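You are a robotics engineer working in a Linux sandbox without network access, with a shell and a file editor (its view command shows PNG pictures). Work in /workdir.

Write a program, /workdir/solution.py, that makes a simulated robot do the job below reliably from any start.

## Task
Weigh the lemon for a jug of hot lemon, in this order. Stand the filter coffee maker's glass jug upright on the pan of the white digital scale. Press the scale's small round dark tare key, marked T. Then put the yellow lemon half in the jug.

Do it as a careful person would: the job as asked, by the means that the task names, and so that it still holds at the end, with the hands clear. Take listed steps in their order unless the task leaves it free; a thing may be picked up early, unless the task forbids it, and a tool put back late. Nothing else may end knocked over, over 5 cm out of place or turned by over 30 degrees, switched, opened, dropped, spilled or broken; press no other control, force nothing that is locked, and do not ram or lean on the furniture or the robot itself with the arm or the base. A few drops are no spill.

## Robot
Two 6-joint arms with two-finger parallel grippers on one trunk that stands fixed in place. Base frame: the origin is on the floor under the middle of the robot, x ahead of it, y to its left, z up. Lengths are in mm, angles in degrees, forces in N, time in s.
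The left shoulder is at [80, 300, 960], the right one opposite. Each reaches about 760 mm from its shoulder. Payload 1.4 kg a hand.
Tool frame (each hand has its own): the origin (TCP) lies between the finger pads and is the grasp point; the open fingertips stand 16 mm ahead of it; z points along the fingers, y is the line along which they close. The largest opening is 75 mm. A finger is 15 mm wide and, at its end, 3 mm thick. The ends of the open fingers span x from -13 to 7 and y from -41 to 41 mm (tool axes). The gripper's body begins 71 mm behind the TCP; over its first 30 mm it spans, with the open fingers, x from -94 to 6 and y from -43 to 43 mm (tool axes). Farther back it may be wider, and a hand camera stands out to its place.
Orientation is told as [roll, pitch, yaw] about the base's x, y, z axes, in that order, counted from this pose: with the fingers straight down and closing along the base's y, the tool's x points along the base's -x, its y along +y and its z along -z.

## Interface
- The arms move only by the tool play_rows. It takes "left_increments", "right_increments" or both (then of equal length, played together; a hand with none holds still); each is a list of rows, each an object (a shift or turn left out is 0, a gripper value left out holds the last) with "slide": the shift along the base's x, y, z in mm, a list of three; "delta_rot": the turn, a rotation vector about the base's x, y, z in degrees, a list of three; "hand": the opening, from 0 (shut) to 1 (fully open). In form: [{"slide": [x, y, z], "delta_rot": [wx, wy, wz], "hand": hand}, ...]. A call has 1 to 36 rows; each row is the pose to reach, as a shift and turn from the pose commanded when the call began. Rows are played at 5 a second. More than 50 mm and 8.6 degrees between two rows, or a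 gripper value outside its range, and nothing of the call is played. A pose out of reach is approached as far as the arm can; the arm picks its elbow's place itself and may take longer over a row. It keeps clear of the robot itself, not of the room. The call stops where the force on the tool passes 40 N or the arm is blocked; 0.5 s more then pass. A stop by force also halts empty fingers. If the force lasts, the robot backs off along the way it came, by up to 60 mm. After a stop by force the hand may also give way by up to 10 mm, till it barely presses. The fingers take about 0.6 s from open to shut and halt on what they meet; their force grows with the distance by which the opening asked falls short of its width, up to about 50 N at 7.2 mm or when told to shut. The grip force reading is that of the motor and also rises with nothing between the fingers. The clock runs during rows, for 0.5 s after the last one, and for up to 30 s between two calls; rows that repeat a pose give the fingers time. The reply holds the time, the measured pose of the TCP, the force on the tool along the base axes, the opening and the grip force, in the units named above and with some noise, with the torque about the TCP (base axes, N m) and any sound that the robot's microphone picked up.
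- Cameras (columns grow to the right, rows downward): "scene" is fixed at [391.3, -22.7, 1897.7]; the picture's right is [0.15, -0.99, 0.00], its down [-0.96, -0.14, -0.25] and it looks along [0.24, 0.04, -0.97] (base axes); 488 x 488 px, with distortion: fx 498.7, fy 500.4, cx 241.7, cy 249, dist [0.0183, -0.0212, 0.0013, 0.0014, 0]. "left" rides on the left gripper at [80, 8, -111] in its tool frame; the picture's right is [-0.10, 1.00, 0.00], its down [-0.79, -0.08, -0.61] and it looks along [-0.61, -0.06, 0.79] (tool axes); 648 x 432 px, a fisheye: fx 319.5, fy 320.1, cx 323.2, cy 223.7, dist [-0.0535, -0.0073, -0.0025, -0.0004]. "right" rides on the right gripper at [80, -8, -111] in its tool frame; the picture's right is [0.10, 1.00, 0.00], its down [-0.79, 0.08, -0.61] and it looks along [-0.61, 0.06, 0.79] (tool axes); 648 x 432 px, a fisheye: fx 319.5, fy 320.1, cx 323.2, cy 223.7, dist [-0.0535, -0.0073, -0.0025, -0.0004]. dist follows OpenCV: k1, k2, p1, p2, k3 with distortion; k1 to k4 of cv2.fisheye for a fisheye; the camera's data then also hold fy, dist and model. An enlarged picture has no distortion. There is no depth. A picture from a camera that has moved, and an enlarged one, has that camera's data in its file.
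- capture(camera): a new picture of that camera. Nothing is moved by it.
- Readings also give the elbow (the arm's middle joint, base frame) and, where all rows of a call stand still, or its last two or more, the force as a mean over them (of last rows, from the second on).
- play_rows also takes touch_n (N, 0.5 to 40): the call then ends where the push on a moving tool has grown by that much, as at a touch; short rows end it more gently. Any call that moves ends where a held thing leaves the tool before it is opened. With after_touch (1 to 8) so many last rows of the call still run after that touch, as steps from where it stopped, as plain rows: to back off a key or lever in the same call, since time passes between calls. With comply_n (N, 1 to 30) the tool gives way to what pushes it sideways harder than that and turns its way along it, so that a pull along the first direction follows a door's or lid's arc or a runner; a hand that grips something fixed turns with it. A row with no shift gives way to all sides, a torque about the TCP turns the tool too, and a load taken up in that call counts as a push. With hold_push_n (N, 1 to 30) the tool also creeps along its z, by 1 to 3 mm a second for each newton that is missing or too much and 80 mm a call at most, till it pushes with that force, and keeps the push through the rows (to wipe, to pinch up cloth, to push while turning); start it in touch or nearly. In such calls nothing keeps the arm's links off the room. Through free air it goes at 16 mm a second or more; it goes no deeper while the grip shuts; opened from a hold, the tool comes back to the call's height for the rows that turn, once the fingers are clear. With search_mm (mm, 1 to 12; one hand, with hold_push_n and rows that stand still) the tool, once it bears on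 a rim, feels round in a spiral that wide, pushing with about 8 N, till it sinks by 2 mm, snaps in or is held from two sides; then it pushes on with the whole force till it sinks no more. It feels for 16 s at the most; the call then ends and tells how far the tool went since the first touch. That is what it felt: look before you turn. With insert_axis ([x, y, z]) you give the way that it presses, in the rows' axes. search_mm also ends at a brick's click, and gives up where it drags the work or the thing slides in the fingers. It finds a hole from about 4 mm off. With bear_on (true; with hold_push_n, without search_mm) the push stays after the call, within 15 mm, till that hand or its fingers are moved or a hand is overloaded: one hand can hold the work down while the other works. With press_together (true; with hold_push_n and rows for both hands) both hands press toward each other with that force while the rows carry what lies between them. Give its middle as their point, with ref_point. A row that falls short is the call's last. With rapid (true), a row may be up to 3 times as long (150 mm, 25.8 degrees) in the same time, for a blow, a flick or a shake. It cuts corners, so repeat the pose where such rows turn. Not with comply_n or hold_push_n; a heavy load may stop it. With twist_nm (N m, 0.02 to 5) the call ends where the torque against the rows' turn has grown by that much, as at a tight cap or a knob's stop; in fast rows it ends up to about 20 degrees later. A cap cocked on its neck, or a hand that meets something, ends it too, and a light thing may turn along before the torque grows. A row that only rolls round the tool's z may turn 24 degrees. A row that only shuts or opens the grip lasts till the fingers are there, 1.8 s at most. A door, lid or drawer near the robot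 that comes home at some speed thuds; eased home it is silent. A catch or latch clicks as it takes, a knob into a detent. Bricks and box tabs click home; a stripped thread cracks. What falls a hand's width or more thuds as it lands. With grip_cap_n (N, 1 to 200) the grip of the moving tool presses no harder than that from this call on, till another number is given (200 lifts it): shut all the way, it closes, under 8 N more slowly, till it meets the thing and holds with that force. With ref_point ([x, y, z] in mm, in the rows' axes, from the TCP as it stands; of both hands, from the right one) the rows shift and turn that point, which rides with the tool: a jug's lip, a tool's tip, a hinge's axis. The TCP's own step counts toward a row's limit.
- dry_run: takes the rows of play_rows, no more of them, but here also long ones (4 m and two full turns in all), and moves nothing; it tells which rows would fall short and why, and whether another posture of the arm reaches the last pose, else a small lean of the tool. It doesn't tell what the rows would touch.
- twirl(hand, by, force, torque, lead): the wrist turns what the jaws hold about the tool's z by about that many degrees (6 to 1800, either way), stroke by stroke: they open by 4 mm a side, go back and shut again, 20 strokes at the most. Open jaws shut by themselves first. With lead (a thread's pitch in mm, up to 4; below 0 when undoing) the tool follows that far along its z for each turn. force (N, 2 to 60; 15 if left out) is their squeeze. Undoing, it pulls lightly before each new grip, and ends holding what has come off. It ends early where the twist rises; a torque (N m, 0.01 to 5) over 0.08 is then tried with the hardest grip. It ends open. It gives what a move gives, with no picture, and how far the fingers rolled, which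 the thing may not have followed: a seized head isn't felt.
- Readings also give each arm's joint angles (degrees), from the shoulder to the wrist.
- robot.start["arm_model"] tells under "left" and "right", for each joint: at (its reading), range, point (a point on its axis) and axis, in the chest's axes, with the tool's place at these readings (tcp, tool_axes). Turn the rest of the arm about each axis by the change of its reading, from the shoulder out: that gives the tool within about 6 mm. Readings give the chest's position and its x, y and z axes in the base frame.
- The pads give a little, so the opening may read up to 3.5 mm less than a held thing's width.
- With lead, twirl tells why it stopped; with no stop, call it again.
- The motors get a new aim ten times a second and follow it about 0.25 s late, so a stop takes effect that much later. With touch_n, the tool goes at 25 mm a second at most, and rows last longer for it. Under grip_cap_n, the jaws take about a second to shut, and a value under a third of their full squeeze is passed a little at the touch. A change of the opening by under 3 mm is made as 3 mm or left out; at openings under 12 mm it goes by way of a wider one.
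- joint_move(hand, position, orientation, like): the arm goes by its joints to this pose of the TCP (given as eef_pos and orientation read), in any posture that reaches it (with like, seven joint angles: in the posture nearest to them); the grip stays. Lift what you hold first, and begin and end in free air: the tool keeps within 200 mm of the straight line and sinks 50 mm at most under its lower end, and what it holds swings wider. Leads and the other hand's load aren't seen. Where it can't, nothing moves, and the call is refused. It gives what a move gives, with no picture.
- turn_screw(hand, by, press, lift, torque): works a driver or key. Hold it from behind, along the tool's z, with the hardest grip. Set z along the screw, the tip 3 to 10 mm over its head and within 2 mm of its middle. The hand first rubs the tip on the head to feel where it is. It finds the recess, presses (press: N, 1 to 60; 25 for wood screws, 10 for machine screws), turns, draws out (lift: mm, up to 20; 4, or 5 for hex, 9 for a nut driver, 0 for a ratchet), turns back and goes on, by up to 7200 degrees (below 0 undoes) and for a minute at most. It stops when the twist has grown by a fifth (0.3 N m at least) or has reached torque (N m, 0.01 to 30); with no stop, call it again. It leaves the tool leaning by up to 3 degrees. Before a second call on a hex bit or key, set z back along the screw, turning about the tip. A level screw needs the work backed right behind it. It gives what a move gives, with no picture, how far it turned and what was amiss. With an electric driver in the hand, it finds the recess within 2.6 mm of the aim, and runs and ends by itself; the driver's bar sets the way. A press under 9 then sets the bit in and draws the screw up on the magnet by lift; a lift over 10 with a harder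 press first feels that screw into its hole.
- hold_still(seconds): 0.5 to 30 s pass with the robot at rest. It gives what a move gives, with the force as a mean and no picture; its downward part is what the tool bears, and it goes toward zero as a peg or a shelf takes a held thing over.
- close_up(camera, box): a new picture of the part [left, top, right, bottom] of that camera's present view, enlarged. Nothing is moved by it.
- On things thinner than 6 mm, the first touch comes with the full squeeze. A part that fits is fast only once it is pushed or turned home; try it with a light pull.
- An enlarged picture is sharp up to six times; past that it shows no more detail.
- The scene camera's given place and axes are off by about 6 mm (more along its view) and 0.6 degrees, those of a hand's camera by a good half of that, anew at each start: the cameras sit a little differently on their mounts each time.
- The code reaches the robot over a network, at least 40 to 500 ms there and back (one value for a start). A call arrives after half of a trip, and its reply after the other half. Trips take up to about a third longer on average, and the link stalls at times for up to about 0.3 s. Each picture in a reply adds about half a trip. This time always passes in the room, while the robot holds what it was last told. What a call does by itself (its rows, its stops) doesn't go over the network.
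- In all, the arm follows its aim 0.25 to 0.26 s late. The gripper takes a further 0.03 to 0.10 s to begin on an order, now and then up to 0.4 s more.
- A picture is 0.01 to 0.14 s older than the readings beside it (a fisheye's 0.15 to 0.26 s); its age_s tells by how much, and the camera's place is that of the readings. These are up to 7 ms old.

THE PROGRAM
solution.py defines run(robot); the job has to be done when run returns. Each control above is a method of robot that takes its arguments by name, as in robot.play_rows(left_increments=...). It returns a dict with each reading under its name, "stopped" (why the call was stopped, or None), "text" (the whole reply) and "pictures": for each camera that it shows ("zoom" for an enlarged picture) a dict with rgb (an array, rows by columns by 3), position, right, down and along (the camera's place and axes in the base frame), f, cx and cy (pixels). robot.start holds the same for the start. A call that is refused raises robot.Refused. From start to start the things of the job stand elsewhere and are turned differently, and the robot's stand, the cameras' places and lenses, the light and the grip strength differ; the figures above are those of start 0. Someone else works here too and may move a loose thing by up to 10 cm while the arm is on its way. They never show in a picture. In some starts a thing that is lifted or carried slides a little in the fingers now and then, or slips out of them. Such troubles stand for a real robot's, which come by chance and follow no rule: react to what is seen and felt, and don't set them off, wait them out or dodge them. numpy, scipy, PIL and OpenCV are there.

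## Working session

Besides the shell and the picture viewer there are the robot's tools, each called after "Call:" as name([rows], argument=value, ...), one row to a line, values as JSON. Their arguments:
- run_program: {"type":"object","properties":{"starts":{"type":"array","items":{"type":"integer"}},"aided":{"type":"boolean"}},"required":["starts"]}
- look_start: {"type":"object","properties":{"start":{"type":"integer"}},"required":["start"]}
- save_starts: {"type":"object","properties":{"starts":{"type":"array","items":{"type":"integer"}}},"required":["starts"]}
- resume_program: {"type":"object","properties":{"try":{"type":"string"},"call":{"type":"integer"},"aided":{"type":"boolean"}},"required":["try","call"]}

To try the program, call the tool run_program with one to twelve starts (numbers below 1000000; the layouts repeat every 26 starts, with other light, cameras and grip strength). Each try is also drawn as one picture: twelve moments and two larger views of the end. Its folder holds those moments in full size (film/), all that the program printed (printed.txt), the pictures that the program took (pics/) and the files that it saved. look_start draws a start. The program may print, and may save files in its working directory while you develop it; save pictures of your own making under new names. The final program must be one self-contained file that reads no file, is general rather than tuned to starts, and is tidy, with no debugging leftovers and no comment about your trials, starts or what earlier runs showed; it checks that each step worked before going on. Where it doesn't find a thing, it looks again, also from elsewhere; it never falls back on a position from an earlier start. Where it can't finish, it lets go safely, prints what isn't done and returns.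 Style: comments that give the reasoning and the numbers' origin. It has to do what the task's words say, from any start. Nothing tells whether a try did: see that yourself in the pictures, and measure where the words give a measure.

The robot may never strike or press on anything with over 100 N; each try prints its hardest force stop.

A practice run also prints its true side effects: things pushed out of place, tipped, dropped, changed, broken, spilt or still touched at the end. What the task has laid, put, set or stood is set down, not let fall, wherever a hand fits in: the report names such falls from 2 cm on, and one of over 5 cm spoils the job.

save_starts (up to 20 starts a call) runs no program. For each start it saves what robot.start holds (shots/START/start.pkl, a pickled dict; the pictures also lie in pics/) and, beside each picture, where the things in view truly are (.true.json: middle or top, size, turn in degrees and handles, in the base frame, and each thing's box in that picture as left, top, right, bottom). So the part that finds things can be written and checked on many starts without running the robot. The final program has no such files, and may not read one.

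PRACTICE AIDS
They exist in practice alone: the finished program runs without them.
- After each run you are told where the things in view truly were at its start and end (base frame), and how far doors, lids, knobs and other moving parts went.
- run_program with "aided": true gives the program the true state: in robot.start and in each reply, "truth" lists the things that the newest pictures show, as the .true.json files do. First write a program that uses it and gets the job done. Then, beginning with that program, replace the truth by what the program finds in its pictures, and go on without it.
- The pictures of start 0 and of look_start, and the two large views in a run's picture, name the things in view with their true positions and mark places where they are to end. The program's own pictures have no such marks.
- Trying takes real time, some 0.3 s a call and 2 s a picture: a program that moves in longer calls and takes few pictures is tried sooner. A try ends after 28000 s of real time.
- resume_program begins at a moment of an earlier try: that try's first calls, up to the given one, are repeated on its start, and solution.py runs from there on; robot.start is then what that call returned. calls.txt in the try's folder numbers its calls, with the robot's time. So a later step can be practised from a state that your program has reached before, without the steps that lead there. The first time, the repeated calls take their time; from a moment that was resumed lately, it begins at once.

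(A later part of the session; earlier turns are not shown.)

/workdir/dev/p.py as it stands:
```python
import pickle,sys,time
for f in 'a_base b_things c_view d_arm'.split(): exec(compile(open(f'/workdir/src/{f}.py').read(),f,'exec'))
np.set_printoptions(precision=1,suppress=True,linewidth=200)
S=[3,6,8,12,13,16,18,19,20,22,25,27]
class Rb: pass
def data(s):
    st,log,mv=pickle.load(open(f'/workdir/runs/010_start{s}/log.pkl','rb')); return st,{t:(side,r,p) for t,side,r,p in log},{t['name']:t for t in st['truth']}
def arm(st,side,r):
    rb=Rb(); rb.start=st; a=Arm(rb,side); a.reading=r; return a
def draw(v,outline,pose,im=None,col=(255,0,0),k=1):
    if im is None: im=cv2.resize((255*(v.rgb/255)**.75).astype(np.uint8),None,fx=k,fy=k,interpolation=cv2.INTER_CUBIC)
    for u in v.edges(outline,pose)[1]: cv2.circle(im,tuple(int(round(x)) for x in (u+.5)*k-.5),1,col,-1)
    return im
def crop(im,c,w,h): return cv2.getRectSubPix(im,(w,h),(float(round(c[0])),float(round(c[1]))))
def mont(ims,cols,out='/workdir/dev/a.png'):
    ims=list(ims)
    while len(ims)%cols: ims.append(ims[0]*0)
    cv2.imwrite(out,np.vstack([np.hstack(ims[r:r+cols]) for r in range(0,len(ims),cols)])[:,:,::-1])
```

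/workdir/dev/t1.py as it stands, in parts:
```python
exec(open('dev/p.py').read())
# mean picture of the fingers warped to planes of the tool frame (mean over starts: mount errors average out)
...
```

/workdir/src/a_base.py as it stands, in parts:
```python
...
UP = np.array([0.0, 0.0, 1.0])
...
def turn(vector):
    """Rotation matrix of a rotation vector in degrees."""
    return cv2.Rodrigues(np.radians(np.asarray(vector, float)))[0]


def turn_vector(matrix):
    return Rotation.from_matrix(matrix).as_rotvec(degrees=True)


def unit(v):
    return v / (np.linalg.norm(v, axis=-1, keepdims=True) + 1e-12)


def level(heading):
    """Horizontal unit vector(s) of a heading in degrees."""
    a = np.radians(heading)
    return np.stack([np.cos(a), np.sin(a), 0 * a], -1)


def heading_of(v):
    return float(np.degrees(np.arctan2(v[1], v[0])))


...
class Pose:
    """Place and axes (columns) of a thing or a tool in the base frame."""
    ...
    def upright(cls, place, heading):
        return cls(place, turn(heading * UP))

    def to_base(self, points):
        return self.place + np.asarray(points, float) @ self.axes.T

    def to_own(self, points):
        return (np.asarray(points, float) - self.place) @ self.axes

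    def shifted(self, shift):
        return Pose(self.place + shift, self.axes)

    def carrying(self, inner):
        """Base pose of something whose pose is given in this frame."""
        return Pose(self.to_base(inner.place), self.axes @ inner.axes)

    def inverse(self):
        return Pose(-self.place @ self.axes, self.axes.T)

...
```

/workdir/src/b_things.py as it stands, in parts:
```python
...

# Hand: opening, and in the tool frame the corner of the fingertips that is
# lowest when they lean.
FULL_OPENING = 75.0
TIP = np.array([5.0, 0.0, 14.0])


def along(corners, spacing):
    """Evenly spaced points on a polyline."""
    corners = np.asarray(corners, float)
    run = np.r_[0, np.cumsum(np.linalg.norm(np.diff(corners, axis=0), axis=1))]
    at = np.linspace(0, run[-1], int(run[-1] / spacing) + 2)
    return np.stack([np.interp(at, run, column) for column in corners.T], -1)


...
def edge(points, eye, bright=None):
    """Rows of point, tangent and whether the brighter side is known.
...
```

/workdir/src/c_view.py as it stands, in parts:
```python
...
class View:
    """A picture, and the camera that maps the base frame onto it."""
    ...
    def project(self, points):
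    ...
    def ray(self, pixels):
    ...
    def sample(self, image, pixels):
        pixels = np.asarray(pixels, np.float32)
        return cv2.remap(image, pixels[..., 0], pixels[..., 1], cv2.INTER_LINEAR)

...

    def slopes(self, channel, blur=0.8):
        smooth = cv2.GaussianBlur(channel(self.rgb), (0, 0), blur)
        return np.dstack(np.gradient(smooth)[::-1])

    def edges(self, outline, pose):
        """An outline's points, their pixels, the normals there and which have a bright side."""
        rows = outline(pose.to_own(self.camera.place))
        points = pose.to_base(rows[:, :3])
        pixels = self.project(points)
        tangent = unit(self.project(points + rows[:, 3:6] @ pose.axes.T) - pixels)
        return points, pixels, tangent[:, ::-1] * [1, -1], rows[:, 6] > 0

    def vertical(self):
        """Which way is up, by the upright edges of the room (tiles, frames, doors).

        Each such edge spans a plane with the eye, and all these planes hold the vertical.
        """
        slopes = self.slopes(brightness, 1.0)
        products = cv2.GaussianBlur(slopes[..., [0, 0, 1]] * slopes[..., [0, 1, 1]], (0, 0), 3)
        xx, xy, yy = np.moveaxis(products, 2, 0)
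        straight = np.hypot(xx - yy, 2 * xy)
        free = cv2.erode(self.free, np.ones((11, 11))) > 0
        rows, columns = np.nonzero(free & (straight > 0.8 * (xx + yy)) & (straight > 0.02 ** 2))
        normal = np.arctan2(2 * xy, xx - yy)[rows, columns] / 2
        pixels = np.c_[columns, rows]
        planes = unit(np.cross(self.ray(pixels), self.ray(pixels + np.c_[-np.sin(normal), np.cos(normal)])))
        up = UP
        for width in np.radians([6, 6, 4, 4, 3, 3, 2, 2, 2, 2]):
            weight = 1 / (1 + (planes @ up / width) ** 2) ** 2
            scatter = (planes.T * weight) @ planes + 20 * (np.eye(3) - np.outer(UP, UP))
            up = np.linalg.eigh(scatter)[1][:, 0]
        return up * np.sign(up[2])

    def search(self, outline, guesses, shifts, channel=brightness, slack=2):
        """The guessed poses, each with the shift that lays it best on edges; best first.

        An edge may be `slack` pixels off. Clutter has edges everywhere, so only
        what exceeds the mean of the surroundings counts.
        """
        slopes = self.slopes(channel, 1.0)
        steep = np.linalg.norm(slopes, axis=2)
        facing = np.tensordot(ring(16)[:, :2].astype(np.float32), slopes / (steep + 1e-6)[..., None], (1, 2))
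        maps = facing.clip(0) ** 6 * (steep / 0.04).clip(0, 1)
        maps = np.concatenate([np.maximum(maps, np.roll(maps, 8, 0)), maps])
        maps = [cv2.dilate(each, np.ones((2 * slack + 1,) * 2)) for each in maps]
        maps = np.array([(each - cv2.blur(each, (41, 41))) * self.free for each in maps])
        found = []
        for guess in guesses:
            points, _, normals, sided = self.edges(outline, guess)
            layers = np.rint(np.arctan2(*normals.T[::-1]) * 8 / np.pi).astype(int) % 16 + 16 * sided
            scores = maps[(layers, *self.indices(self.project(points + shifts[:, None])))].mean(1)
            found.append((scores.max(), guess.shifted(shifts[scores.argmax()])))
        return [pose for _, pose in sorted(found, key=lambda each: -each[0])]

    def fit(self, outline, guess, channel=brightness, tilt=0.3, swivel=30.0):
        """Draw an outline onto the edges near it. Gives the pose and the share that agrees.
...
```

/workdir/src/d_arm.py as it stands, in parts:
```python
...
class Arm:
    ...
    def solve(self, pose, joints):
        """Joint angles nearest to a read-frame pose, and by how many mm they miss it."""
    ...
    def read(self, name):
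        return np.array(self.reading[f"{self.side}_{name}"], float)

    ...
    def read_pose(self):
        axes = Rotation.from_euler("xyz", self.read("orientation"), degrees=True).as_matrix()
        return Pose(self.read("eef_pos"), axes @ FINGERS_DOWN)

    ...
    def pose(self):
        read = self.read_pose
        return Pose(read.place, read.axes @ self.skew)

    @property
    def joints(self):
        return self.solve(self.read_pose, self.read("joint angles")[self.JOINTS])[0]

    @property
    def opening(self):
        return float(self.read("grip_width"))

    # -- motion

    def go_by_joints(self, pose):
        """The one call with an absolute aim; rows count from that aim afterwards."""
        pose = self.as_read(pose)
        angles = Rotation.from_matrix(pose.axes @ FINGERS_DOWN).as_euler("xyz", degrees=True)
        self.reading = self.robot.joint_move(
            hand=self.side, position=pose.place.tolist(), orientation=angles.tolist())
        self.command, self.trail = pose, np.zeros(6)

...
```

View /workdir/dev/a.png

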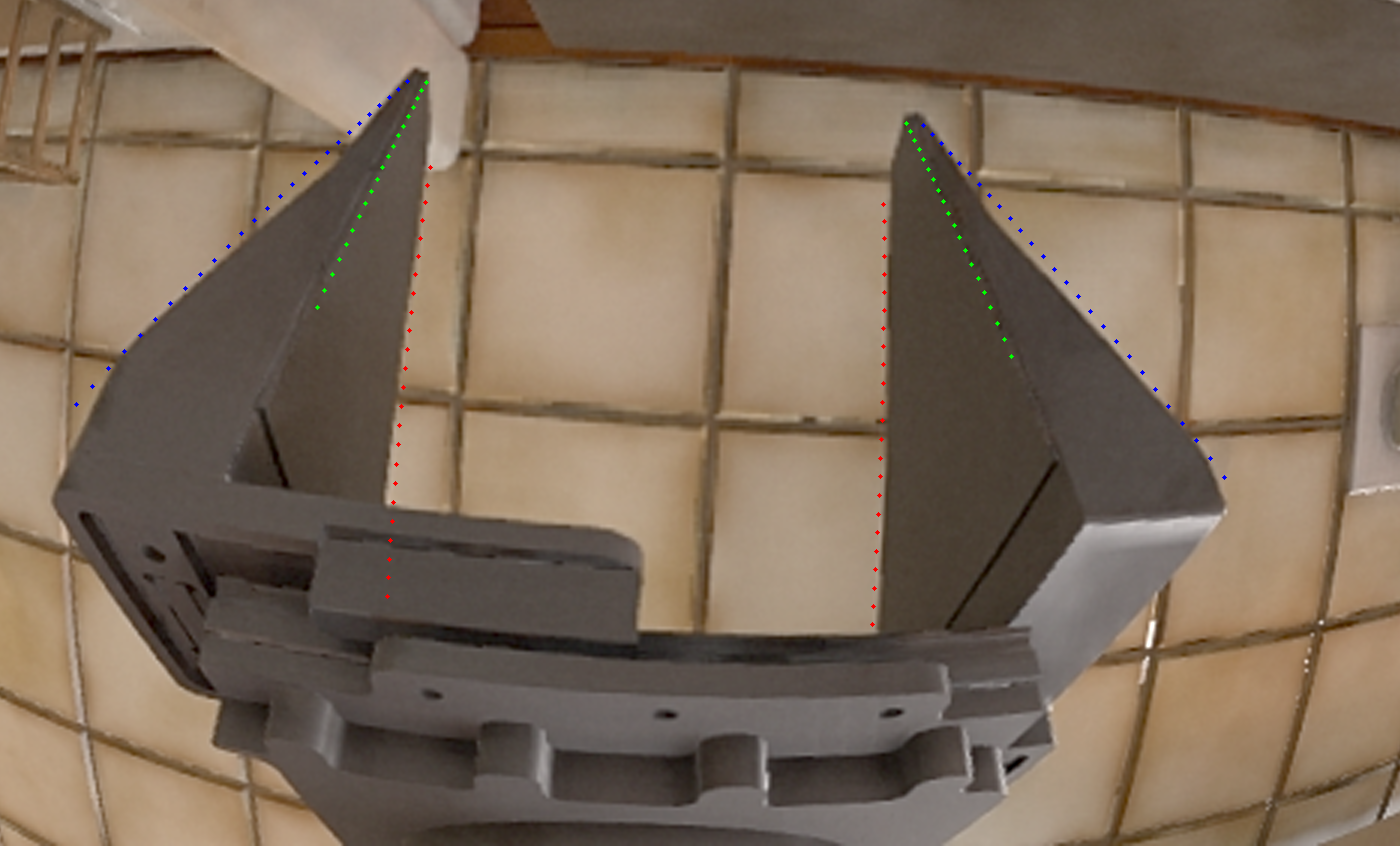

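```bash
cd /workdir && cat > dev/t2.py <<'E'
exec(open('dev/p.py').read())
from scipy.optimize import least_squares
V=[]
for s in S:
    st,L,T=data(s)
    for tag in ('lem80','pan'):
        if tag in L:
            sd,r,p=L[tag]; a=arm(st,sd,r); v=View(p); v.camera=a.pose.inverse().carrying(v.camera); V.append((s,tag,v,v.slopes(brightness),a.opening))
def model(q):
    inner=[[q[0],37.5,q[9]],[q[1],37.5,q[2]],[q[3],37.5,-35]]
    outer=[[6,q[4],q[9]],[8,q[5],-15],[9,q[6],-35],[10,q[7],q[8]]]
    return np.array(inner),np.array(outer)
def outline(q):
    inner,outer=model(q)
    def f(eye):
        P=[]
        for sg in(-1,1):
            for C,n,b in((inner[:2],5,[0,-1,0]),(inner[1:],14,[0,-1,0]),(outer[:2],10,[0,1,0]),(outer[1:3],7,[0,1,0]),(outer[2:],6,[0,1,0]),([inner[0],outer[0]],3,[1,0,1])):
                C=np.array(C);t=(np.arange(n)+.5)/n; P.append(edge((C[0]+t[:,None]*(C[1]-C[0]))*[1,sg,1],eye,np.array(b)*[1,sg,1]))
        return np.vstack(P)
    return f
q=np.array([6,-6,11,-45,40.5,47.5,52.5,57,-52,16.]); M=[]
for s,tag,v,sl,o in V:
    g=np.stack(np.meshgrid(*[np.arange(-9,9.1,1)]*3),-1).reshape(-1,3); P=v.search(outline(q),[Pose([0,0,0],np.eye(3))],g,slack=1)[0]
    P,sc=v.fit(outline(q),P,tilt=.01,swivel=.01); M.append(P.place)
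M=np.array(M)
for it in range(4):
    D=[]
    for (s,tag,v,sl,o),m in zip(V,M):
        pts,u,n,_=v.edges(outline(q),Pose(m,np.eye(3))); st=np.arange(-3,3.1,.1); r=(v.sample(sl,u[:,None]+st[:,None]*n[:,None])*n[:,None]).sum(2); k=r.argmax(1); D.append((u+st[k][:,None]*n,n,np.clip(r.max(1)/.06,0,1)))
    def f(x):
        o=outline(x[:10]); m=x[10:].reshape(-1,3)
        return np.concatenate([w*((v.project(o(v.camera.place)[:,:3]+mm)-t)*n).sum(1) for (s,tag,v,sl,_),mm,(t,n,w) in zip(V,m,D)]+[m.mean(0)*10,(x[:10]-q)*.3])
    r=least_squares(f,np.r_[q,M.ravel()],loss='soft_l1',f_scale=.5,max_nfev=8); q=r.x[:10]; M=r.x[10:].reshape(-1,3); print(q,np.median(abs(r.fun)))
print(M.std(0)); print(model(q))
ims=[]
for (s,tag,v,sl,o),m in zip(V,M):
    print(s,tag,o,m,v.camera.place)
    im=draw(v,outline(q),Pose(m,np.eye(3)),k=2); ims.append(im[320:720,220:1080])
mont(ims[:6],2)
E
python3 dev/t2.py
```

```text
[  5.5  -7.6  15.8 -42.4  39.6  45.1  52.   58.2 -53.2  17.5] 0.38278467598422355
[  5.4  -7.9  14.8 -41.3  39.8  44.   51.5  58.7 -56.   15.9] 0.3632023272624781
[  5.4  -7.9  14.9 -41.4  39.8  44.   51.4  58.9 -56.9  15.9] 0.3478039689200711
[  5.4  -7.8  15.  -41.4  39.8  44.   51.4  59.1 -57.2  15.8] 0.3474416908212029
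[3.1 2.5 3.3]
(array([[  5.4,  37.5,  15.8],
       [ -7.8,  37.5,  15. ],
       [-41.4,  37.5, -35. ]]), array([[  6. ,  39.8,  15.8],
       [  8. ,  44. , -15. ],
       [  9. ,  51.4, -35. ],
       [ 10. ,  59.1, -57.2]]))
3 lem80 75.0 [ 1.1 -0.3 -0. ] [  79.5   -7.  -111.5]
3 pan 75.0 [ 3.  -1.7 -0.1] [  81.2    8.1 -111.1]
6 lem80 75.0 [-0.8  0.5  4.2] [  79.8   -6.9 -111.5]
6 pan 75.0 [ 4.   2.4 -3. ] [  81.     8.5 -111.4]
8 lem80 75.0 [-3.6  1.7  0.6] [  79.1   -8.  -111.3]
8 pan 75.0 [-1.8  6.  -0.3] [  80.9    8.6 -110.7]
12 lem80 75.0 [ 2.1 -2.4 -1.8] [  79.9   -8.2 -112.3]
12 pan 75.0 [ 1.  -4.3  1.7] [  80.9    7.4 -110.6]
13 lem80 75.0 [-2.   3.3 -3.6] [  79.1   -7.3 -111. ]
13 pan 75.0 [ 4.1  0.8 -0.2] [  81.2    8.6 -110.9]
16 lem80 74.9 [-2.6 -3.   0.8] [  80.3   -7.8 -111.9]
16 pan 74.9 [-0.2  2.4  0.4] [  80.8    7.5 -111.2]
18 lem80 74.9 [-6.5 -2.3  4.6] [  79.5   -7.2 -111.4]
19 lem80 75.1 [ 4.  -0.7 -4.7] [  79.9   -7.3 -112. ]
19 pan 75.1 [ 4.9 -0.5 -5.5] [  81.     7.7 -111.3]
20 lem80 74.9 [-1.  -0.1 -5. ] [  80.8   -7.7 -111.8]
22 lem80 75.0 [-0.  -3.1  1. ] [  79.1   -8.4 -111.2]
22 pan 75.0 [-2.8 -4.3  5.5] [  80.8    8.  -110.5]
25 lem80 75.0 [-2.3 -0.6  6.5] [  79.5   -8.7 -111.3]
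27 lem80 75.1 [-4.7 -0.8  1.2] [  78.9   -8.1 -111.3]
27 pan 75.1 [ 3.2  1.1 -1.5] [  81.3    8.2 -110.4]
```

View /workdir/dev/a.png

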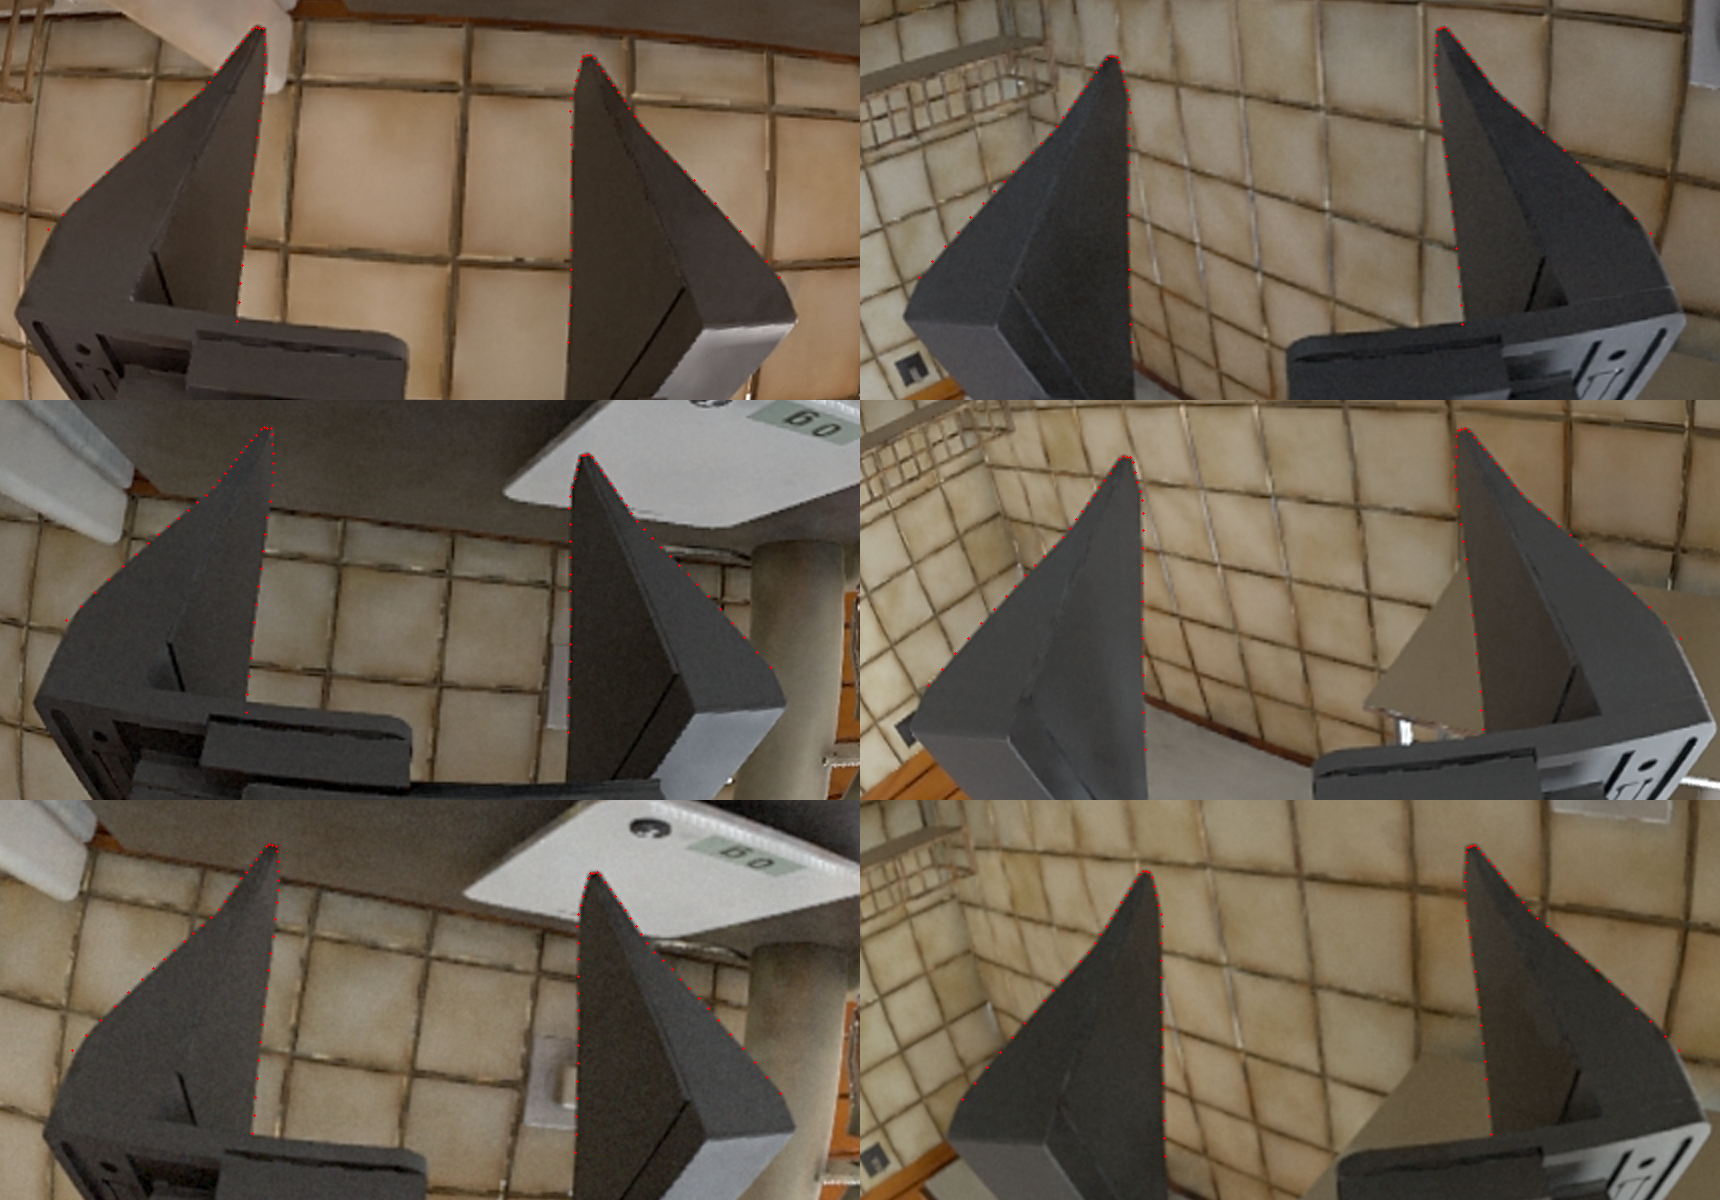

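```bash
cd /workdir && python3 - <<'E'
s=open('src/b_things.py').read()
s=s.replace('''# Hand: opening, and in the tool frame the corner of the fingertips that is
# lowest when they lean.
FULL_OPENING = 75.0
TIP = np.array([5.0, 0.0, 14.0])
''','''# Hand, in the tool frame.
FULL_OPENING = 75.0
TIP = np.array([5.5, 0.0, 15.0])  # the fingertips' corner that is lowest when they lean
# An open finger as its camera sees it: up the inner edge, over the tip, down the outer.
FINGER = np.array([[-41.4, 37.5, -35], [-7.8, 37.5, 15], [5.4, 37.5, 15.8], [6, 39.8, 15.8],
                   [8, 44, -15], [9, 51.4, -35], [10, 56.5, -50]])
''')
s+='''

def fingers_outline(eye):
    line = along(FINGER, 4)
    outward = line - FINGER.mean(0)
    return np.vstack([edge(line * flip, eye, outward * flip) for flip in ([1, 1, 1], [1, -1, 1])])
'''
open('src/b_things.py','w').write(s)
s=open('src/c_view.py').read()
s=s.replace('''    def slopes(self''','''    def cover(self, points):
        """Mark the part of the picture as hidden that a convex body takes up."""
        rim = np.vstack([along([a, b], 10) for a in points for b in points])
        hull = cv2.convexHull(self.project(rim).astype(np.int32))
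        cv2.fillConvexPoly(self.free, hull, 0)
        cv2.polylines(self.free, [hull], True, 0, 7)

    def slopes(self''')
s+='''

def grid(*spans, step):
    """Shifts that fill a box of these half sizes."""
    axes = [np.arange(-(span // step), span // step + 1) * step for span in spans]
    return np.stack(np.meshgrid(*axes), -1).reshape(-1, 3).astype(float)
'''
open('src/c_view.py','w').write(s)
s=open('src/d_arm.py').read()
s=s.replace('''    # -- motion
''','''    # -- the hand's camera

    def view(self, picture):
        """A picture of this hand's camera, with the errors known so far taken out."""
        view = View(picture)
        mounted = self.read_pose.inverse().carrying(view.camera).shifted(self.mount)
        view.camera = self.pose.carrying(mounted)
        return view

    def picture(self):
        return self.robot.capture(camera=self.side)["pictures"][self.side]

    def look(self):
        """A new view. The wrist sags by degrees that the motors don't read, so level it."""
        picture = self.picture()
        view, pose = self.view(picture), self.pose
        finger = np.r_[FINGER, [[14, 66, -64], [-50, 37.5, -75]]] - [0, (FULL_OPENING - self.opening) / 2, 0]
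        for flip in [1, 1, 1], [1, -1, 1]:
            view.cover(pose.to_base(finger * flip))
        view.cover(pose.to_base([[x, y, z] for x, z in ((12, -60), (-20, -110)) for y in (-55, 55)]))
        righting = turn(np.degrees(np.cross(view.vertical(), UP)))
        self.skew = self.read_pose.axes.T @ righting @ pose.axes
        view.camera = self.view(picture).camera
        return view

    def find_fingers(self):
        """Learn how the camera sits on its mount from where it sees the open fingers."""
        view, pose = self.view(self.picture()), self.pose
        guess = view.search(fingers_outline, [pose], grid(10, 10, 10, step=1), slack=1)[0]
        seen, agreeing = view.fit(fingers_outline, guess, tilt=0.01, swivel=0.01)
        if agreeing > 0.6:
            self.mount = self.mount - pose.to_own(seen.place)
        return agreeing > 0.6

    # -- motion
''')
open('src/d_arm.py','w').write(s)
E
cat >> dev/p.py <<'E'
def look(a,L,tag):
    a.reading=L[tag][1]; a.picture=lambda:L[tag][2]; return a.look()
def calib(a,L,tag):
    a.reading=L[tag][1]; a.picture=lambda:L[tag][2]; return a.find_fingers()
def truth(T):
    sc=Pose.upright(np.array(T['kitchen scale']['centre'])+9*UP,T['kitchen scale']['yaw']+90)
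    h=T['coffee jug']['yaw']+180; ax=np.array(T['coffee jug']['handles'][0])+103*level(h); ax[2]=828
    return sc,Pose.upright(ax,h),Pose.upright(np.array(T['lemon half']['centre'])-13*UP,0)
E
cat > dev/t3.py <<'E'
exec(open('dev/p.py').read())
ims=[]
for s in S:
    st,L,T=data(s); sc,jug,lem=truth(T)
    for side,tags in(('left',('survey','jug210','jug145','pan')),('right',('park','key80','key30','lem80','lem35'))):
        a=arm(st,side,st); o=[]
        for tag in tags:
            if tag in L: a.mount*=0; ok=calib(a,L,tag); o.append(f'{a.mount}{"" if ok else "!"}')
        print(s,side,'mount',*o); o=[]; calib(a,L,tags[0])
        for tag in tags:
            if tag not in L: continue
            t=time.time(); v=look(a,L,tag); t=time.time()-t
            e=turn_vector(a.pose.axes@a.read_pose.axes.T)@turn(heading_of(a.pose.axes[:,2])*UP); x=f'{e[:2]}'
            if tag in('park','key80','key30'):
                g=v.search(scale_outline,[sc],grid(25,25,25,step=3))[0]; P,q=v.fit(scale_outline,g,tilt=5); x+=f'(tilt {P.tilt:.1f} q{q:.2f})'
            o.append(x)
            if s==3 and tag in('survey','key80'): ims.append((v.rgb*(.4+.6*v.free[...,None])).astype(np.uint8))
        print('     skew',*o,round(t,2))
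mont(ims,2)
E
python3 dev/t3.py
```

```text
3 left mount [0. 0. 0.]! [0. 0. 0.]! [0. 0. 0.]! [-3.   1.7  0.3]
     skew [-0.7  2. ] [0.4 1. ] [-0.2  1.1] [-0.7  2.4] 0.04
3 right mount [-1.   0.6 -0. ] [-0.9  0.3 -0. ] [-0.9  0.5  0.1] [-1.1  0.3  0.1] [-1.   0.5  0.3]
     skew [-0.7  0.6](tilt 1.3 q0.79) [-0.4 -0. ](tilt 1.1 q0.73) [1.1 0. ](tilt 0.9 q0.71) [ 0.4 -1. ] [ 0.2 -1.6] 0.04
6 left mount [0. 0. 0.]! [0. 0. 0.]! [0. 0. 0.]! [-4.  -2.4  3.4]
     skew [ 3.  -5.1] [ 2.4 -5.2] [ 1.8 -5. ] [ 4.6 -4.3] 0.05
6 right mount [ 1.5 -0.7 -4.9] [ 0. -0. -0.]! [ 1.6 -0.4 -4.4] [ 1.  -0.5 -4.4] [ 1.5 -0.6 -4.4]
     skew [-1.4  4. ](tilt 0.8 q0.77) [-1.4  3.1](tilt 0.4 q0.72) [-0.7  2.9](tilt 0.3 q0.72) [-1.6  4.5] [-0.6  4.5] 0.05
8 left mount [0. 0. 0.]! [0. 0. 0.]! [ 1.8 -5.6 -0.3] [ 1.9 -6.   0.2]
     skew [ 0.5 -1.6] [ 0.7 -2. ] [ 0.7 -1.7] [ 2.4 -1.5] 0.04
8 right mount [ 3.8 -2.3 -0.9] [ 4.2 -1.5 -0.9] [ 3.9 -1.7 -1.2] [ 3.9 -1.8 -0.9] [ 3.6 -2.2 -1. ]
     skew [-3.7  2.6](tilt 1.0 q0.76) [-4.8  2.5](tilt 1.3 q0.74) [-4.6  2.8](tilt 1.4 q0.73) [-4.4  2.8] [-4.8 -0.5] 0.04
12 left mount [0. 0. 0.]! [0. 0. 0.]! [0. 0. 0.]! [0. 0. 0.]!
     skew [-2.6 -5.8] [-4.3 -5.8] [-4.1 -5.6] [-0.8 -6. ] 0.04
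12 right mount [-2.5  2.6  1.8] [-0.  0.  0.]! [-0.  0.  0.]! [-2.1  2.4  2. ] [-2.5  2.4  1.9]
     skew [-0.7  1.3](tilt 0.9 q0.65) [-1.  3.](tilt 1.7 q0.73) [-1.3  2.7](tilt 1.5 q0.70) [-2.8  0.9] [-2.7  0.4] 0.04
13 left mount [0. 0. 0.]! [0. 0. 0.]! [0. 0. 0.]! [-4.1 -0.9  0.4]
     skew [-0.7 -3.6] [-1.8 -3.4] [-2.  -3.5] [-0.1 -3.7] 0.05
13 right mount [ 2.  -3.3  3.7] [ 2.4 -2.7  3.3] [ 2.  -2.6  3.6] [ 2.1 -3.3  3.4] [ 2.  -3.   3.5]
     skew [0.2 2.1](tilt 0.5 q0.75) [-0.   1.6](tilt 0.7 q0.75) [0.9 1.6](tilt 0.5 q0.74) [1.5 0.1] [ 0.8 -1.1] 0.03
16 left mount [0. 0. 0.]! [0. 0. 0.]! [0. 0. 0.]! [ 0.3 -2.3 -0.4]
     skew [ 1.6 -0.5] [ 1.4 -1. ] [ 1.1 -0.9] [ 1.8 -0.7] 0.05
16 right mount [ 2.6  3.1 -0.9] [ 2.4  3.  -0.4] [ 2.3  3.  -0.2] [ 2.6  3.  -0.5] [ 2.7  3.2 -0.7]
     skew [-1.1  1.6](tilt 0.8 q0.75) [-1.5  0.7](tilt 0.5 q0.73) [-2.   0.5](tilt 1.1 q0.70) [-2.1 -0.1] [-2.5  0.6] 0.04
18 left mount [0. 0. 0.]! [0. 0. 0.]! [0. 0. 0.]!
     skew [-0.3  0.2] [ 0.9 -0.5] [ 0.5 -0. ] 0.04
18 right mount [ 6.7  2.4 -4.1] [ 6.7  2.1 -3.5] [ 6.2  2.5 -3.3] [ 6.3  2.3 -3.9] [ 6.9  2.6 -3.5]
     skew [-1.9 -0.7](tilt 0.9 q0.77) [-1.9 -1.6](tilt 0.9 q0.73) [-2.  -3.3](tilt 2.4 q0.72) [-1.1 -2. ] [-0.4 -2.7] 0.04
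19 left mount [0. 0. 0.]! [0. 0. 0.]! [0. 0. 0.]! [-4.9  0.5  5.6]
     skew [ 0.  -1.9] [-0.2 -2. ] [-0.5 -1.8] [ 1.3 -0.5] 0.04
19 right mount [-4.   0.8  4.6] [-3.9  0.6  4.5] [-4.   0.3  4.3] [-4.   0.8  5.1] [-3.7  0.8  4.1]
     skew [ 0.2 -3.3](tilt 0.8 q0.75) [-0.2 -3.3](tilt 0.2 q0.68) [ 0.  -3.3](tilt 0.5 q0.59) [ 0.3 -3.9] [ 0.1 -3.2] 0.04
20 left mount [0. 0. 0.]! [0. 0. 0.]! [0. 0. 0.]!
     skew [ 4.  -1.5] [ 4.3 -2.1] [ 4.3 -1.9] 0.04
20 right mount [ 1.6 -0.   5.4] [ 1.7 -0.5  5.8] [ 1.6 -0.7  5.3] [1.1 0.1 5.3] [ 1.3 -0.1  5.4]
     skew [-0.1  0. ](tilt 0.1 q0.78) [-0.  -1.2](tilt 1.1 q0.73) [-1.2 -1.6](tilt 1.9 q0.72) [-1.  -0.8] [-1.2 -0.5] 0.04
22 left mount [0. 0. 0.]! [0. 0. 0.]! [0. 0. 0.]! [ 2.7  4.2 -5.2]
     skew [ 0.2 -4.7] [-1.3 -4.6] [-1.1 -4.4] [ 1.3 -4.9] 0.05
22 right mount [0. 0. 0.]! [0. 0. 0.]! [0. 0. 0.]! [ 0.1  3.2 -1. ] [ 0.   2.8 -0.9]
     skew [0.1 5.4](tilt 0.7 q0.77) [-0.2  5.4](tilt 1.4 q0.73) [1.7 5.6](tilt 1.3 q0.67) [-1.1  3.8] [-1.   3.7] 0.03
25 left mount [0. 0. 0.]! [0. 0. 0.]! [0. 0. 0.]!
     skew [3.9 1.1] [5.2 1.1] [5.1 1.2] 0.04
25 right mount [ 1.8  0.8 -6. ] [ 2.5  0.5 -5.6] [ 1.9  1.5 -5.7] [ 2.3  0.7 -5.9] [ 2.4  0.7 -5.8]
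     skew [ 0.9 -1.2](tilt 0.4 q0.80) [-1.  -0.9](tilt 2.1 q0.73) [-0.9  0.8](tilt 2.9 q0.70) [-0.  -1.2] [ 0.5 -2. ] 0.04
27 left mount [0. 0. 0.]! [0. 0. 0.]! [0. 0. 0.]! [0. 0. 0.]!
     skew [-0.4  1.2] [0.8 1. ] [0.2 0.8] [-0.2  1.7] 0.04
27 right mount [ 4.8  0.1 -0.8] [ 0.  0. -0.]! [ 4.6  1.1 -1.4] [ 4.9  0.8 -1.4] [ 5.1  0.8 -1.5]
     skew [0.5 4.8](tilt 1.0 q0.73) [1.9 3.7](tilt 0.1 q0.67) [2.3 3. ](tilt 0.6 q0.71) [1.9 5.2] [-0.1  2.2] 0.04
```

View /workdir/dev/a.png

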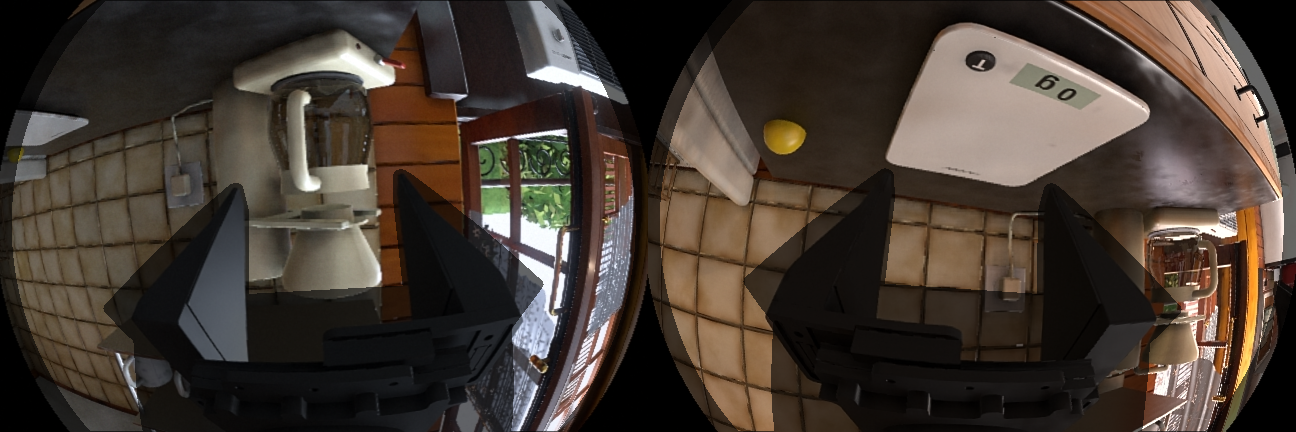

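```bash
cd /workdir && sed -i 's/    outward = line - FINGER.mean(0)\n//' src/b_things.py && python3 - <<'E'
s=open('src/b_things.py').read()
i=s.index('def fingers_outline')
s=s[:i]+'''def fingers_outline(eye):
    return np.vstack([edge(along(FINGER * flip, 3), eye) for flip in ([1, 1, 1], [1, -1, 1])])
'''
open('src/b_things.py','w').write(s)
E
cat > dev/t4.py <<'E'
exec(open('dev/p.py').read())
D=[]
for s in S:
    st,L,T=data(s); sc,jug,lem=truth(T)
    a=arm(st,'left',st); o=[]
    for tag in ('survey','jug210','jug145','pan'):
        if tag in L:
            a.reading=L[tag][1]; v=a.view(L[tag][2]); g=v.search(fingers_outline,[a.pose],grid(10,10,10,step=1),slack=1)[0]; P,q=v.fit(fingers_outline,g,tilt=.01,swivel=.01); o.append(f'{-a.pose.to_own(P.place)} {q:.2f}')
    print(s,*o)
    a=arm(st,'right',st); calib(a,L,'lem80')
    for tag in ('park','key80','key30'):
        v=look(a,L,tag); g=v.search(scale_outline,[sc],grid(25,25,25,step=3))[0]; P,q=v.fit(scale_outline,g,tilt=5); D.append((v,P))
pickle.dump(D,open('dev/D.pkl','wb'))
def vert(self,sig=3,blur=1.,coh=.8,mag=.02,wid=2,man=False,wm=0):
        slopes = self.slopes(brightness, blur)
        products = cv2.GaussianBlur(slopes[..., [0, 0, 1]] * slopes[..., [0, 1, 1]], (0, 0), sig)
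        xx, xy, yy = np.moveaxis(products, 2, 0)
        straight = np.hypot(xx - yy, 2 * xy)
        free = cv2.erode(self.free, np.ones((int(3*sig)|1,)*2)) > 0
        rows, columns = np.nonzero(free & (straight > coh * (xx + yy)) & (straight > mag ** 2))
        normal = np.arctan2(2 * xy, xx - yy)[rows, columns] / 2
        pixels = np.c_[columns, rows]; w0=(straight/(xx+yy+1e-9))[rows,columns]**wm
        planes = unit(np.cross(self.ray(pixels), self.ray(pixels + np.c_[-np.sin(normal), np.cos(normal)])))
        R=np.eye(3)
        for width in np.radians([6, 6, 4, 4, 3, 3]+[wid]*6):
            H=np.eye(3)*5;b=np.zeros(3)
            for k in ((0,1,2) if man else (2,)):
                r=planes@R[:,k]; w=w0/(1+(r/width)**2)**2; J=np.cross(R[:,k],planes); H+=(J.T*w)@J; b-=J.T@(w*r)
            R=turn(np.degrees(np.linalg.solve(H,b)))@R
        return R[:,2]
for kw in ({},dict(sig=6),dict(sig=2),dict(wid=1),dict(wid=3),dict(coh=.93),dict(wm=20),dict(man=True),dict(man=True,wid=1),dict(man=True,wid=3),dict(man=True,coh=.93),dict(man=True,wm=20),dict(man=True,sig=5,wm=10),dict(man=True,mag=.01)):
    E=np.array([np.degrees(np.cross(vert(v,**kw),P.axes[:,2]))@turn(heading_of(v.camera.axes[:,2])*UP) for v,P in D])
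    print(kw,E.mean(0)[:2].round(2).tolist(),E.std(0)[:2].round(2).tolist(),abs(E).max(0)[:2])
E
python3 dev/t4.py
```

```text
3 [-2.3  1.4 -0.8] 0.63 [-2.5  1.1 -1. ] 0.67 [-2.4  1.2 -1.1] 0.67 [-3.   1.6  0.4] 0.74
6 [-4.2 -2.5  2.7] 0.70 [-3.8 -2.9  2.5] 0.71 [-3.6 -2.5  2.7] 0.71 [-4.  -2.5  3.6] 0.74
8 [ 2.  -6.2 -1.3] 0.72 [ 2.4 -5.6 -1.2] 0.79 [ 2.2 -5.7 -1.4] 0.77 [ 1.9 -6.   0.2] 0.80
12 [-1.   4.5 -2.4] 0.55 [-0.7  3.9 -2.2] 0.62 [-0.4  4.1 -2.6] 0.59 [-0.8  4.3 -1.6] 0.56
13 [-5.1 -0.2 -0.2] 0.70 [-3.6 -0.6 -0.6] 0.70 [-3.7 -0.8 -1. ] 0.72 [-4.1 -0.8  0.4] 0.75
16 [ 0.4 -2.3 -1.6] 0.63 [ 0.  -2.5 -1.4] 0.74 [ 0.3 -2.7 -1.1] 0.70 [ 0.3 -2.3 -0.1] 0.67
18 [-1.6  2.4 -1.4] 0.69 [-1.3  1.5 -1.8] 0.73 [-1.2  2.  -1.6] 0.76
19 [-5.   0.6  4.4] 0.59 [-4.7  0.   4.5] 0.66 [-4.8  0.1  4.6] 0.68 [-4.8  0.5  5.6] 0.63
20 [-0.7  1.   0.2] 0.61 [ 0.6  1.8 -0.5] 0.61 [ 0.7  1.6 -0.3] 0.66
22 [ 3.7  4.4 -6.7] 0.67 [ 3.3  4.9 -7. ] 0.71 [ 3.5  4.8 -7.4] 0.72 [ 2.8  4.3 -5.2] 0.72
25 [ 1.9 -0.3  0.8] 0.69 [ 1.2 -0.1  0.6] 0.72 [1.5 0.1 0.9] 0.70
27 [-2.6 -1.  -0. ] 0.55 [-2.9 -1.   0.9] 0.59 [-3.  -0.9  0.1] 0.59 [-3.2 -1.   1. ] 0.58
{} [-0.42, 0.3] [0.67, 0.89] [2.1 2.4]
{'sig': 6} [-0.29, 0.27] [0.95, 1.63] [2.5 4.7]
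{'sig': 2} [-0.51, 0.42] [0.65, 0.9] [2.2 2.3]
{'wid': 1} [-0.4, 0.33] [0.68, 0.91] [2.  2.5]
{'wid': 3} [-0.44, 0.25] [0.64, 0.9] [2.1 2.3]
{'coh': 0.93} [-0.27, 0.37] [0.73, 1.05] [2.2 2.9]
{'wm': 20} [-0.08, 0.42] [1.07, 1.43] [4.2 4.7]
{'man': True} [-0.46, -0.17] [0.31, 0.35] [1.1 0.9]
{'man': True, 'wid': 1} [-0.44, -0.2] [0.32, 0.38] [1.1 1.2]
{'man': True, 'wid': 3} [-0.43, -0.31] [0.31, 0.4] [1.1 1.2]
{'man': True, 'coh': 0.93} [-0.5, 0.02] [0.34, 0.33] [1.2 0.9]
{'man': True, 'wm': 20} [-0.49, 0.12] [0.35, 0.29] [1.3 0.7]
{'man': True, 'sig': 5, 'wm': 10} [-0.55, -0.03] [0.34, 0.27] [1.5 0.7]
{'man': True, 'mag': 0.01} [-0.44, -0.21] [0.32, 0.36] [1.1 1. ]
```

```bash
cd /workdir && python3 - <<'E'
s=open('src/c_view.py').read()
i=s.index('    def vertical'); j=s.index('    def search')
s=s[:i]+'''    def room_axes(self):
        """The room's three directions as this view has them, by tiles, frames and worktop.

        A straight edge spans a plane with the eye, and that plane holds the edge's direction.
        """
        slopes = self.slopes(brightness, 1.0)
        products = cv2.GaussianBlur(slopes[..., [0, 0, 1]] * slopes[..., [0, 1, 1]], (0, 0), 3)
        xx, xy, yy = np.moveaxis(products, 2, 0)
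        straight = np.hypot(xx - yy, 2 * xy)
        free = cv2.erode(self.free, np.ones((9, 9))) > 0
        rows, columns = np.nonzero(free & (straight > 0.9 * (xx + yy)) & (straight > 0.02 ** 2))
        normal = np.arctan2(2 * xy, xx - yy)[rows, columns] / 2
        pixels, tangent = np.c_[columns, rows], np.c_[-np.sin(normal), np.cos(normal)]
        planes = unit(np.cross(self.ray(pixels), self.ray(pixels + tangent)))
        axes = np.eye(3)
        for width in np.radians([6, 6, 4, 4, 3, 3, 2, 2, 2, 2, 2, 2]):
            miss = (planes @ axes).ravel()
            jacobian = np.cross(axes.T, planes[:, None]).reshape(-1, 3)
            weighted = jacobian.T / (1 + (miss / width) ** 2) ** 2
            step = np.linalg.solve(weighted @ jacobian + 5 * np.eye(3), -weighted @ miss)
            axes = turn(np.degrees(step)) @ axes
        return axes

'''+s[j:]
open('src/c_view.py','w').write(s)
s=open('src/d_arm.py').read()
s=s.replace('''        righting = turn(np.degrees(np.cross(view.vertical(), UP)))
        self.skew = self.read_pose.axes.T @ righting @ pose.axes
''','''        self.skew = self.read_pose.axes.T @ view.room_axes().T @ pose.axes
''').replace('agreeing > 0.6','agreeing > 0.45').replace('((12, -60), (-20, -110))','((12, -66), (-20, -110))')
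open('src/d_arm.py','w').write(s)
E
cat > dev/t5.py <<'E'
exec(open('dev/p.py').read())
ims=[]
for s in S:
    st,L,T=data(s); sc,jug,lem=truth(T)
    a=arm(st,'left',st); calib(a,L,'survey'); v=look(a,L,'survey'); t=time.time()
    G=[Pose.upright([x,y,COUNTER+20],h) for x in range(620,900,40) for y in range(100,420,40) for h in range(-60,61,20)]
    C=v.search(jug_outline,G,grid(16,16,40,step=np.array(4)) if 0 else np.array([[x,y,z] for x in(-10,10) for y in np.arange(-18,20,4.) for z in np.arange(-36,41,4.)]))[:8]
    R=[v.fit(jug_outline,c) for c in C]; P,q=max(R,key=lambda r:r[1])
    print(s,f'{time.time()-t:.1f}s',[round(r[1],2) for r in R],P.place-jug.place,round(P.heading-jug.heading,1),turn_vector(a.pose.axes@a.read_pose.axes.T),end=' | ')
    for tag in('jug210','jug145'):
        v=look(a,L,tag); P,q=v.fit(jug_outline,v.search(jug_outline,[P],grid(12,12,12,step=2))[0]); print(P.place-jug.place,round(P.heading-jug.heading,1),round(q,2),end=' | ')
    print()
    ims.append(crop(draw(v,jug_outline,P,k=2),2*v.project(P.to_base([0,0,70])),400,480)[::-1,::-1])
mont(ims,4)
E
python3 dev/t5.py
```

```text
3 2.0s [0.43, 0.49, 0.45, 0.41, 0.39, 0.48, 0.38, 0.44] [77.2  0.8 18.3] 8.6 [-0.7  2.5  1. ] | [66.8 -8.1 10.3] 8.5 0.32 | [56.6 -2.2  7.3] 7.7 0.34 | 
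6 1.8s [0.53, 0.41, 0.4, 0.41, 0.45, 0.41, 0.42, 0.29] [46.9 -1.2 -7.9] 2.9 [ 3.1 -4.9 -2. ] | [39.7  9.9 -0.3] 0.9 0.39 | [30.9 10.7 -2.4] 0.7 0.39 | 
8 2.0s [0.42, 0.43, 0.43, 0.42, 0.41, 0.37, 0.46, 0.43] [71.   5.5 -0.8] 7.2 [ 0.6 -1.5 -1.8] | [83.9 -5.5 -6. ] 9.0 0.27 | [ 73.2   0.4 -10.2] 9.7 0.33 | 
12 2.0s [0.42, 0.46, 0.46, 0.41, 0.38, 0.35, 0.42, 0.33] [ 95.3  11.4 -26.2] 9.2 [-2.  -6.4  0.7] | [ 94.5  -1.8 -36.2] 9.6 0.27 | [117.    7.6 -32.8] 9.0 0.26 | 
13 2.0s [0.47, 0.41, 0.44, 0.41, 0.45, 0.45, 0.42, 0.45] [58.5  0.3 -1.7] 4.5 [-1.2 -3.1 -0.8] | [35.5  9.8  6.5] 2.8 0.44 | [24.1 10.4  3.7] 1.8 0.46 | 
16 1.8s [0.5, 0.46, 0.43, 0.47, 0.4, 0.49, 0.46, 0.43] [32.2 -3.9  6.4] 1.9 [ 1.6 -0.3  0.2] | [15.4  0.6 11. ] -1.6 0.47 | [12.2  7.4 10.4] -0.3 0.47 | 
18 1.8s [0.44, 0.42, 0.49, 0.46, 0.42, 0.41, 0.31, 0.35] [23.2 -9.6  9.2] 2.4 [ 0.1 -0.  -2.5] | [-0.1 -0.6 11.8] 0.3 0.51 | [  4.1 -11.7  10.2] -0.3 0.4 | 
19 1.8s [0.41, 0.46, 0.51, 0.41, 0.47, 0.39, 0.43, 0.38] [31.7 -1.7  1.6] 2.3 [-0.2 -1.5 -0.6] | [ 4.9 -0.2  3.9] 0.1 0.52 | [1.1 2.7 1.4] 0.6 0.4 | 
20 2.0s [0.43, 0.43, 0.39, 0.52, 0.5, 0.42, 0.31, 0.43] [10.4 -7.6 -0.9] 0.1 [ 4.7 -2.2 -2.6] | [ 7.9 -0.6  2.4] 0.1 0.49 | [11.4 -8.8  0.5] -3.7 0.45 | 
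22 2.0s [0.48, 0.52, 0.49, 0.39, 0.49, 0.45, 0.41, 0.45] [ 49.6  -1.1 -11.9] 2.7 [ 0.3 -4.7  0.8] | [39.3 12.5 -6.1] 2.7 0.46 | [36.2 13.7 -6.3] 1.8 0.37 | 
25 2.0s [0.52, 0.38, 0.43, 0.54, 0.49, 0.39, 0.5, 0.36] [  1.9 -11.5  15.1] -6.6 [ 3.6  1.6 -4.1] | [ 11.9 -12.1  22.1] -3.5 0.45 | [ 12.2 -12.   21.8] -4.2 0.41 | 
27 2.0s [0.49, 0.45, 0.42, 0.46, 0.42, 0.49, 0.37, 0.4] [50.7 -2.6 17.3] 4.9 [-0.4  1.8 -2.4] | [ 62.3 -13.9  10.9] 5.9 0.36 | [ 58.  -18.4  11. ] 6.4 0.34 | 
```

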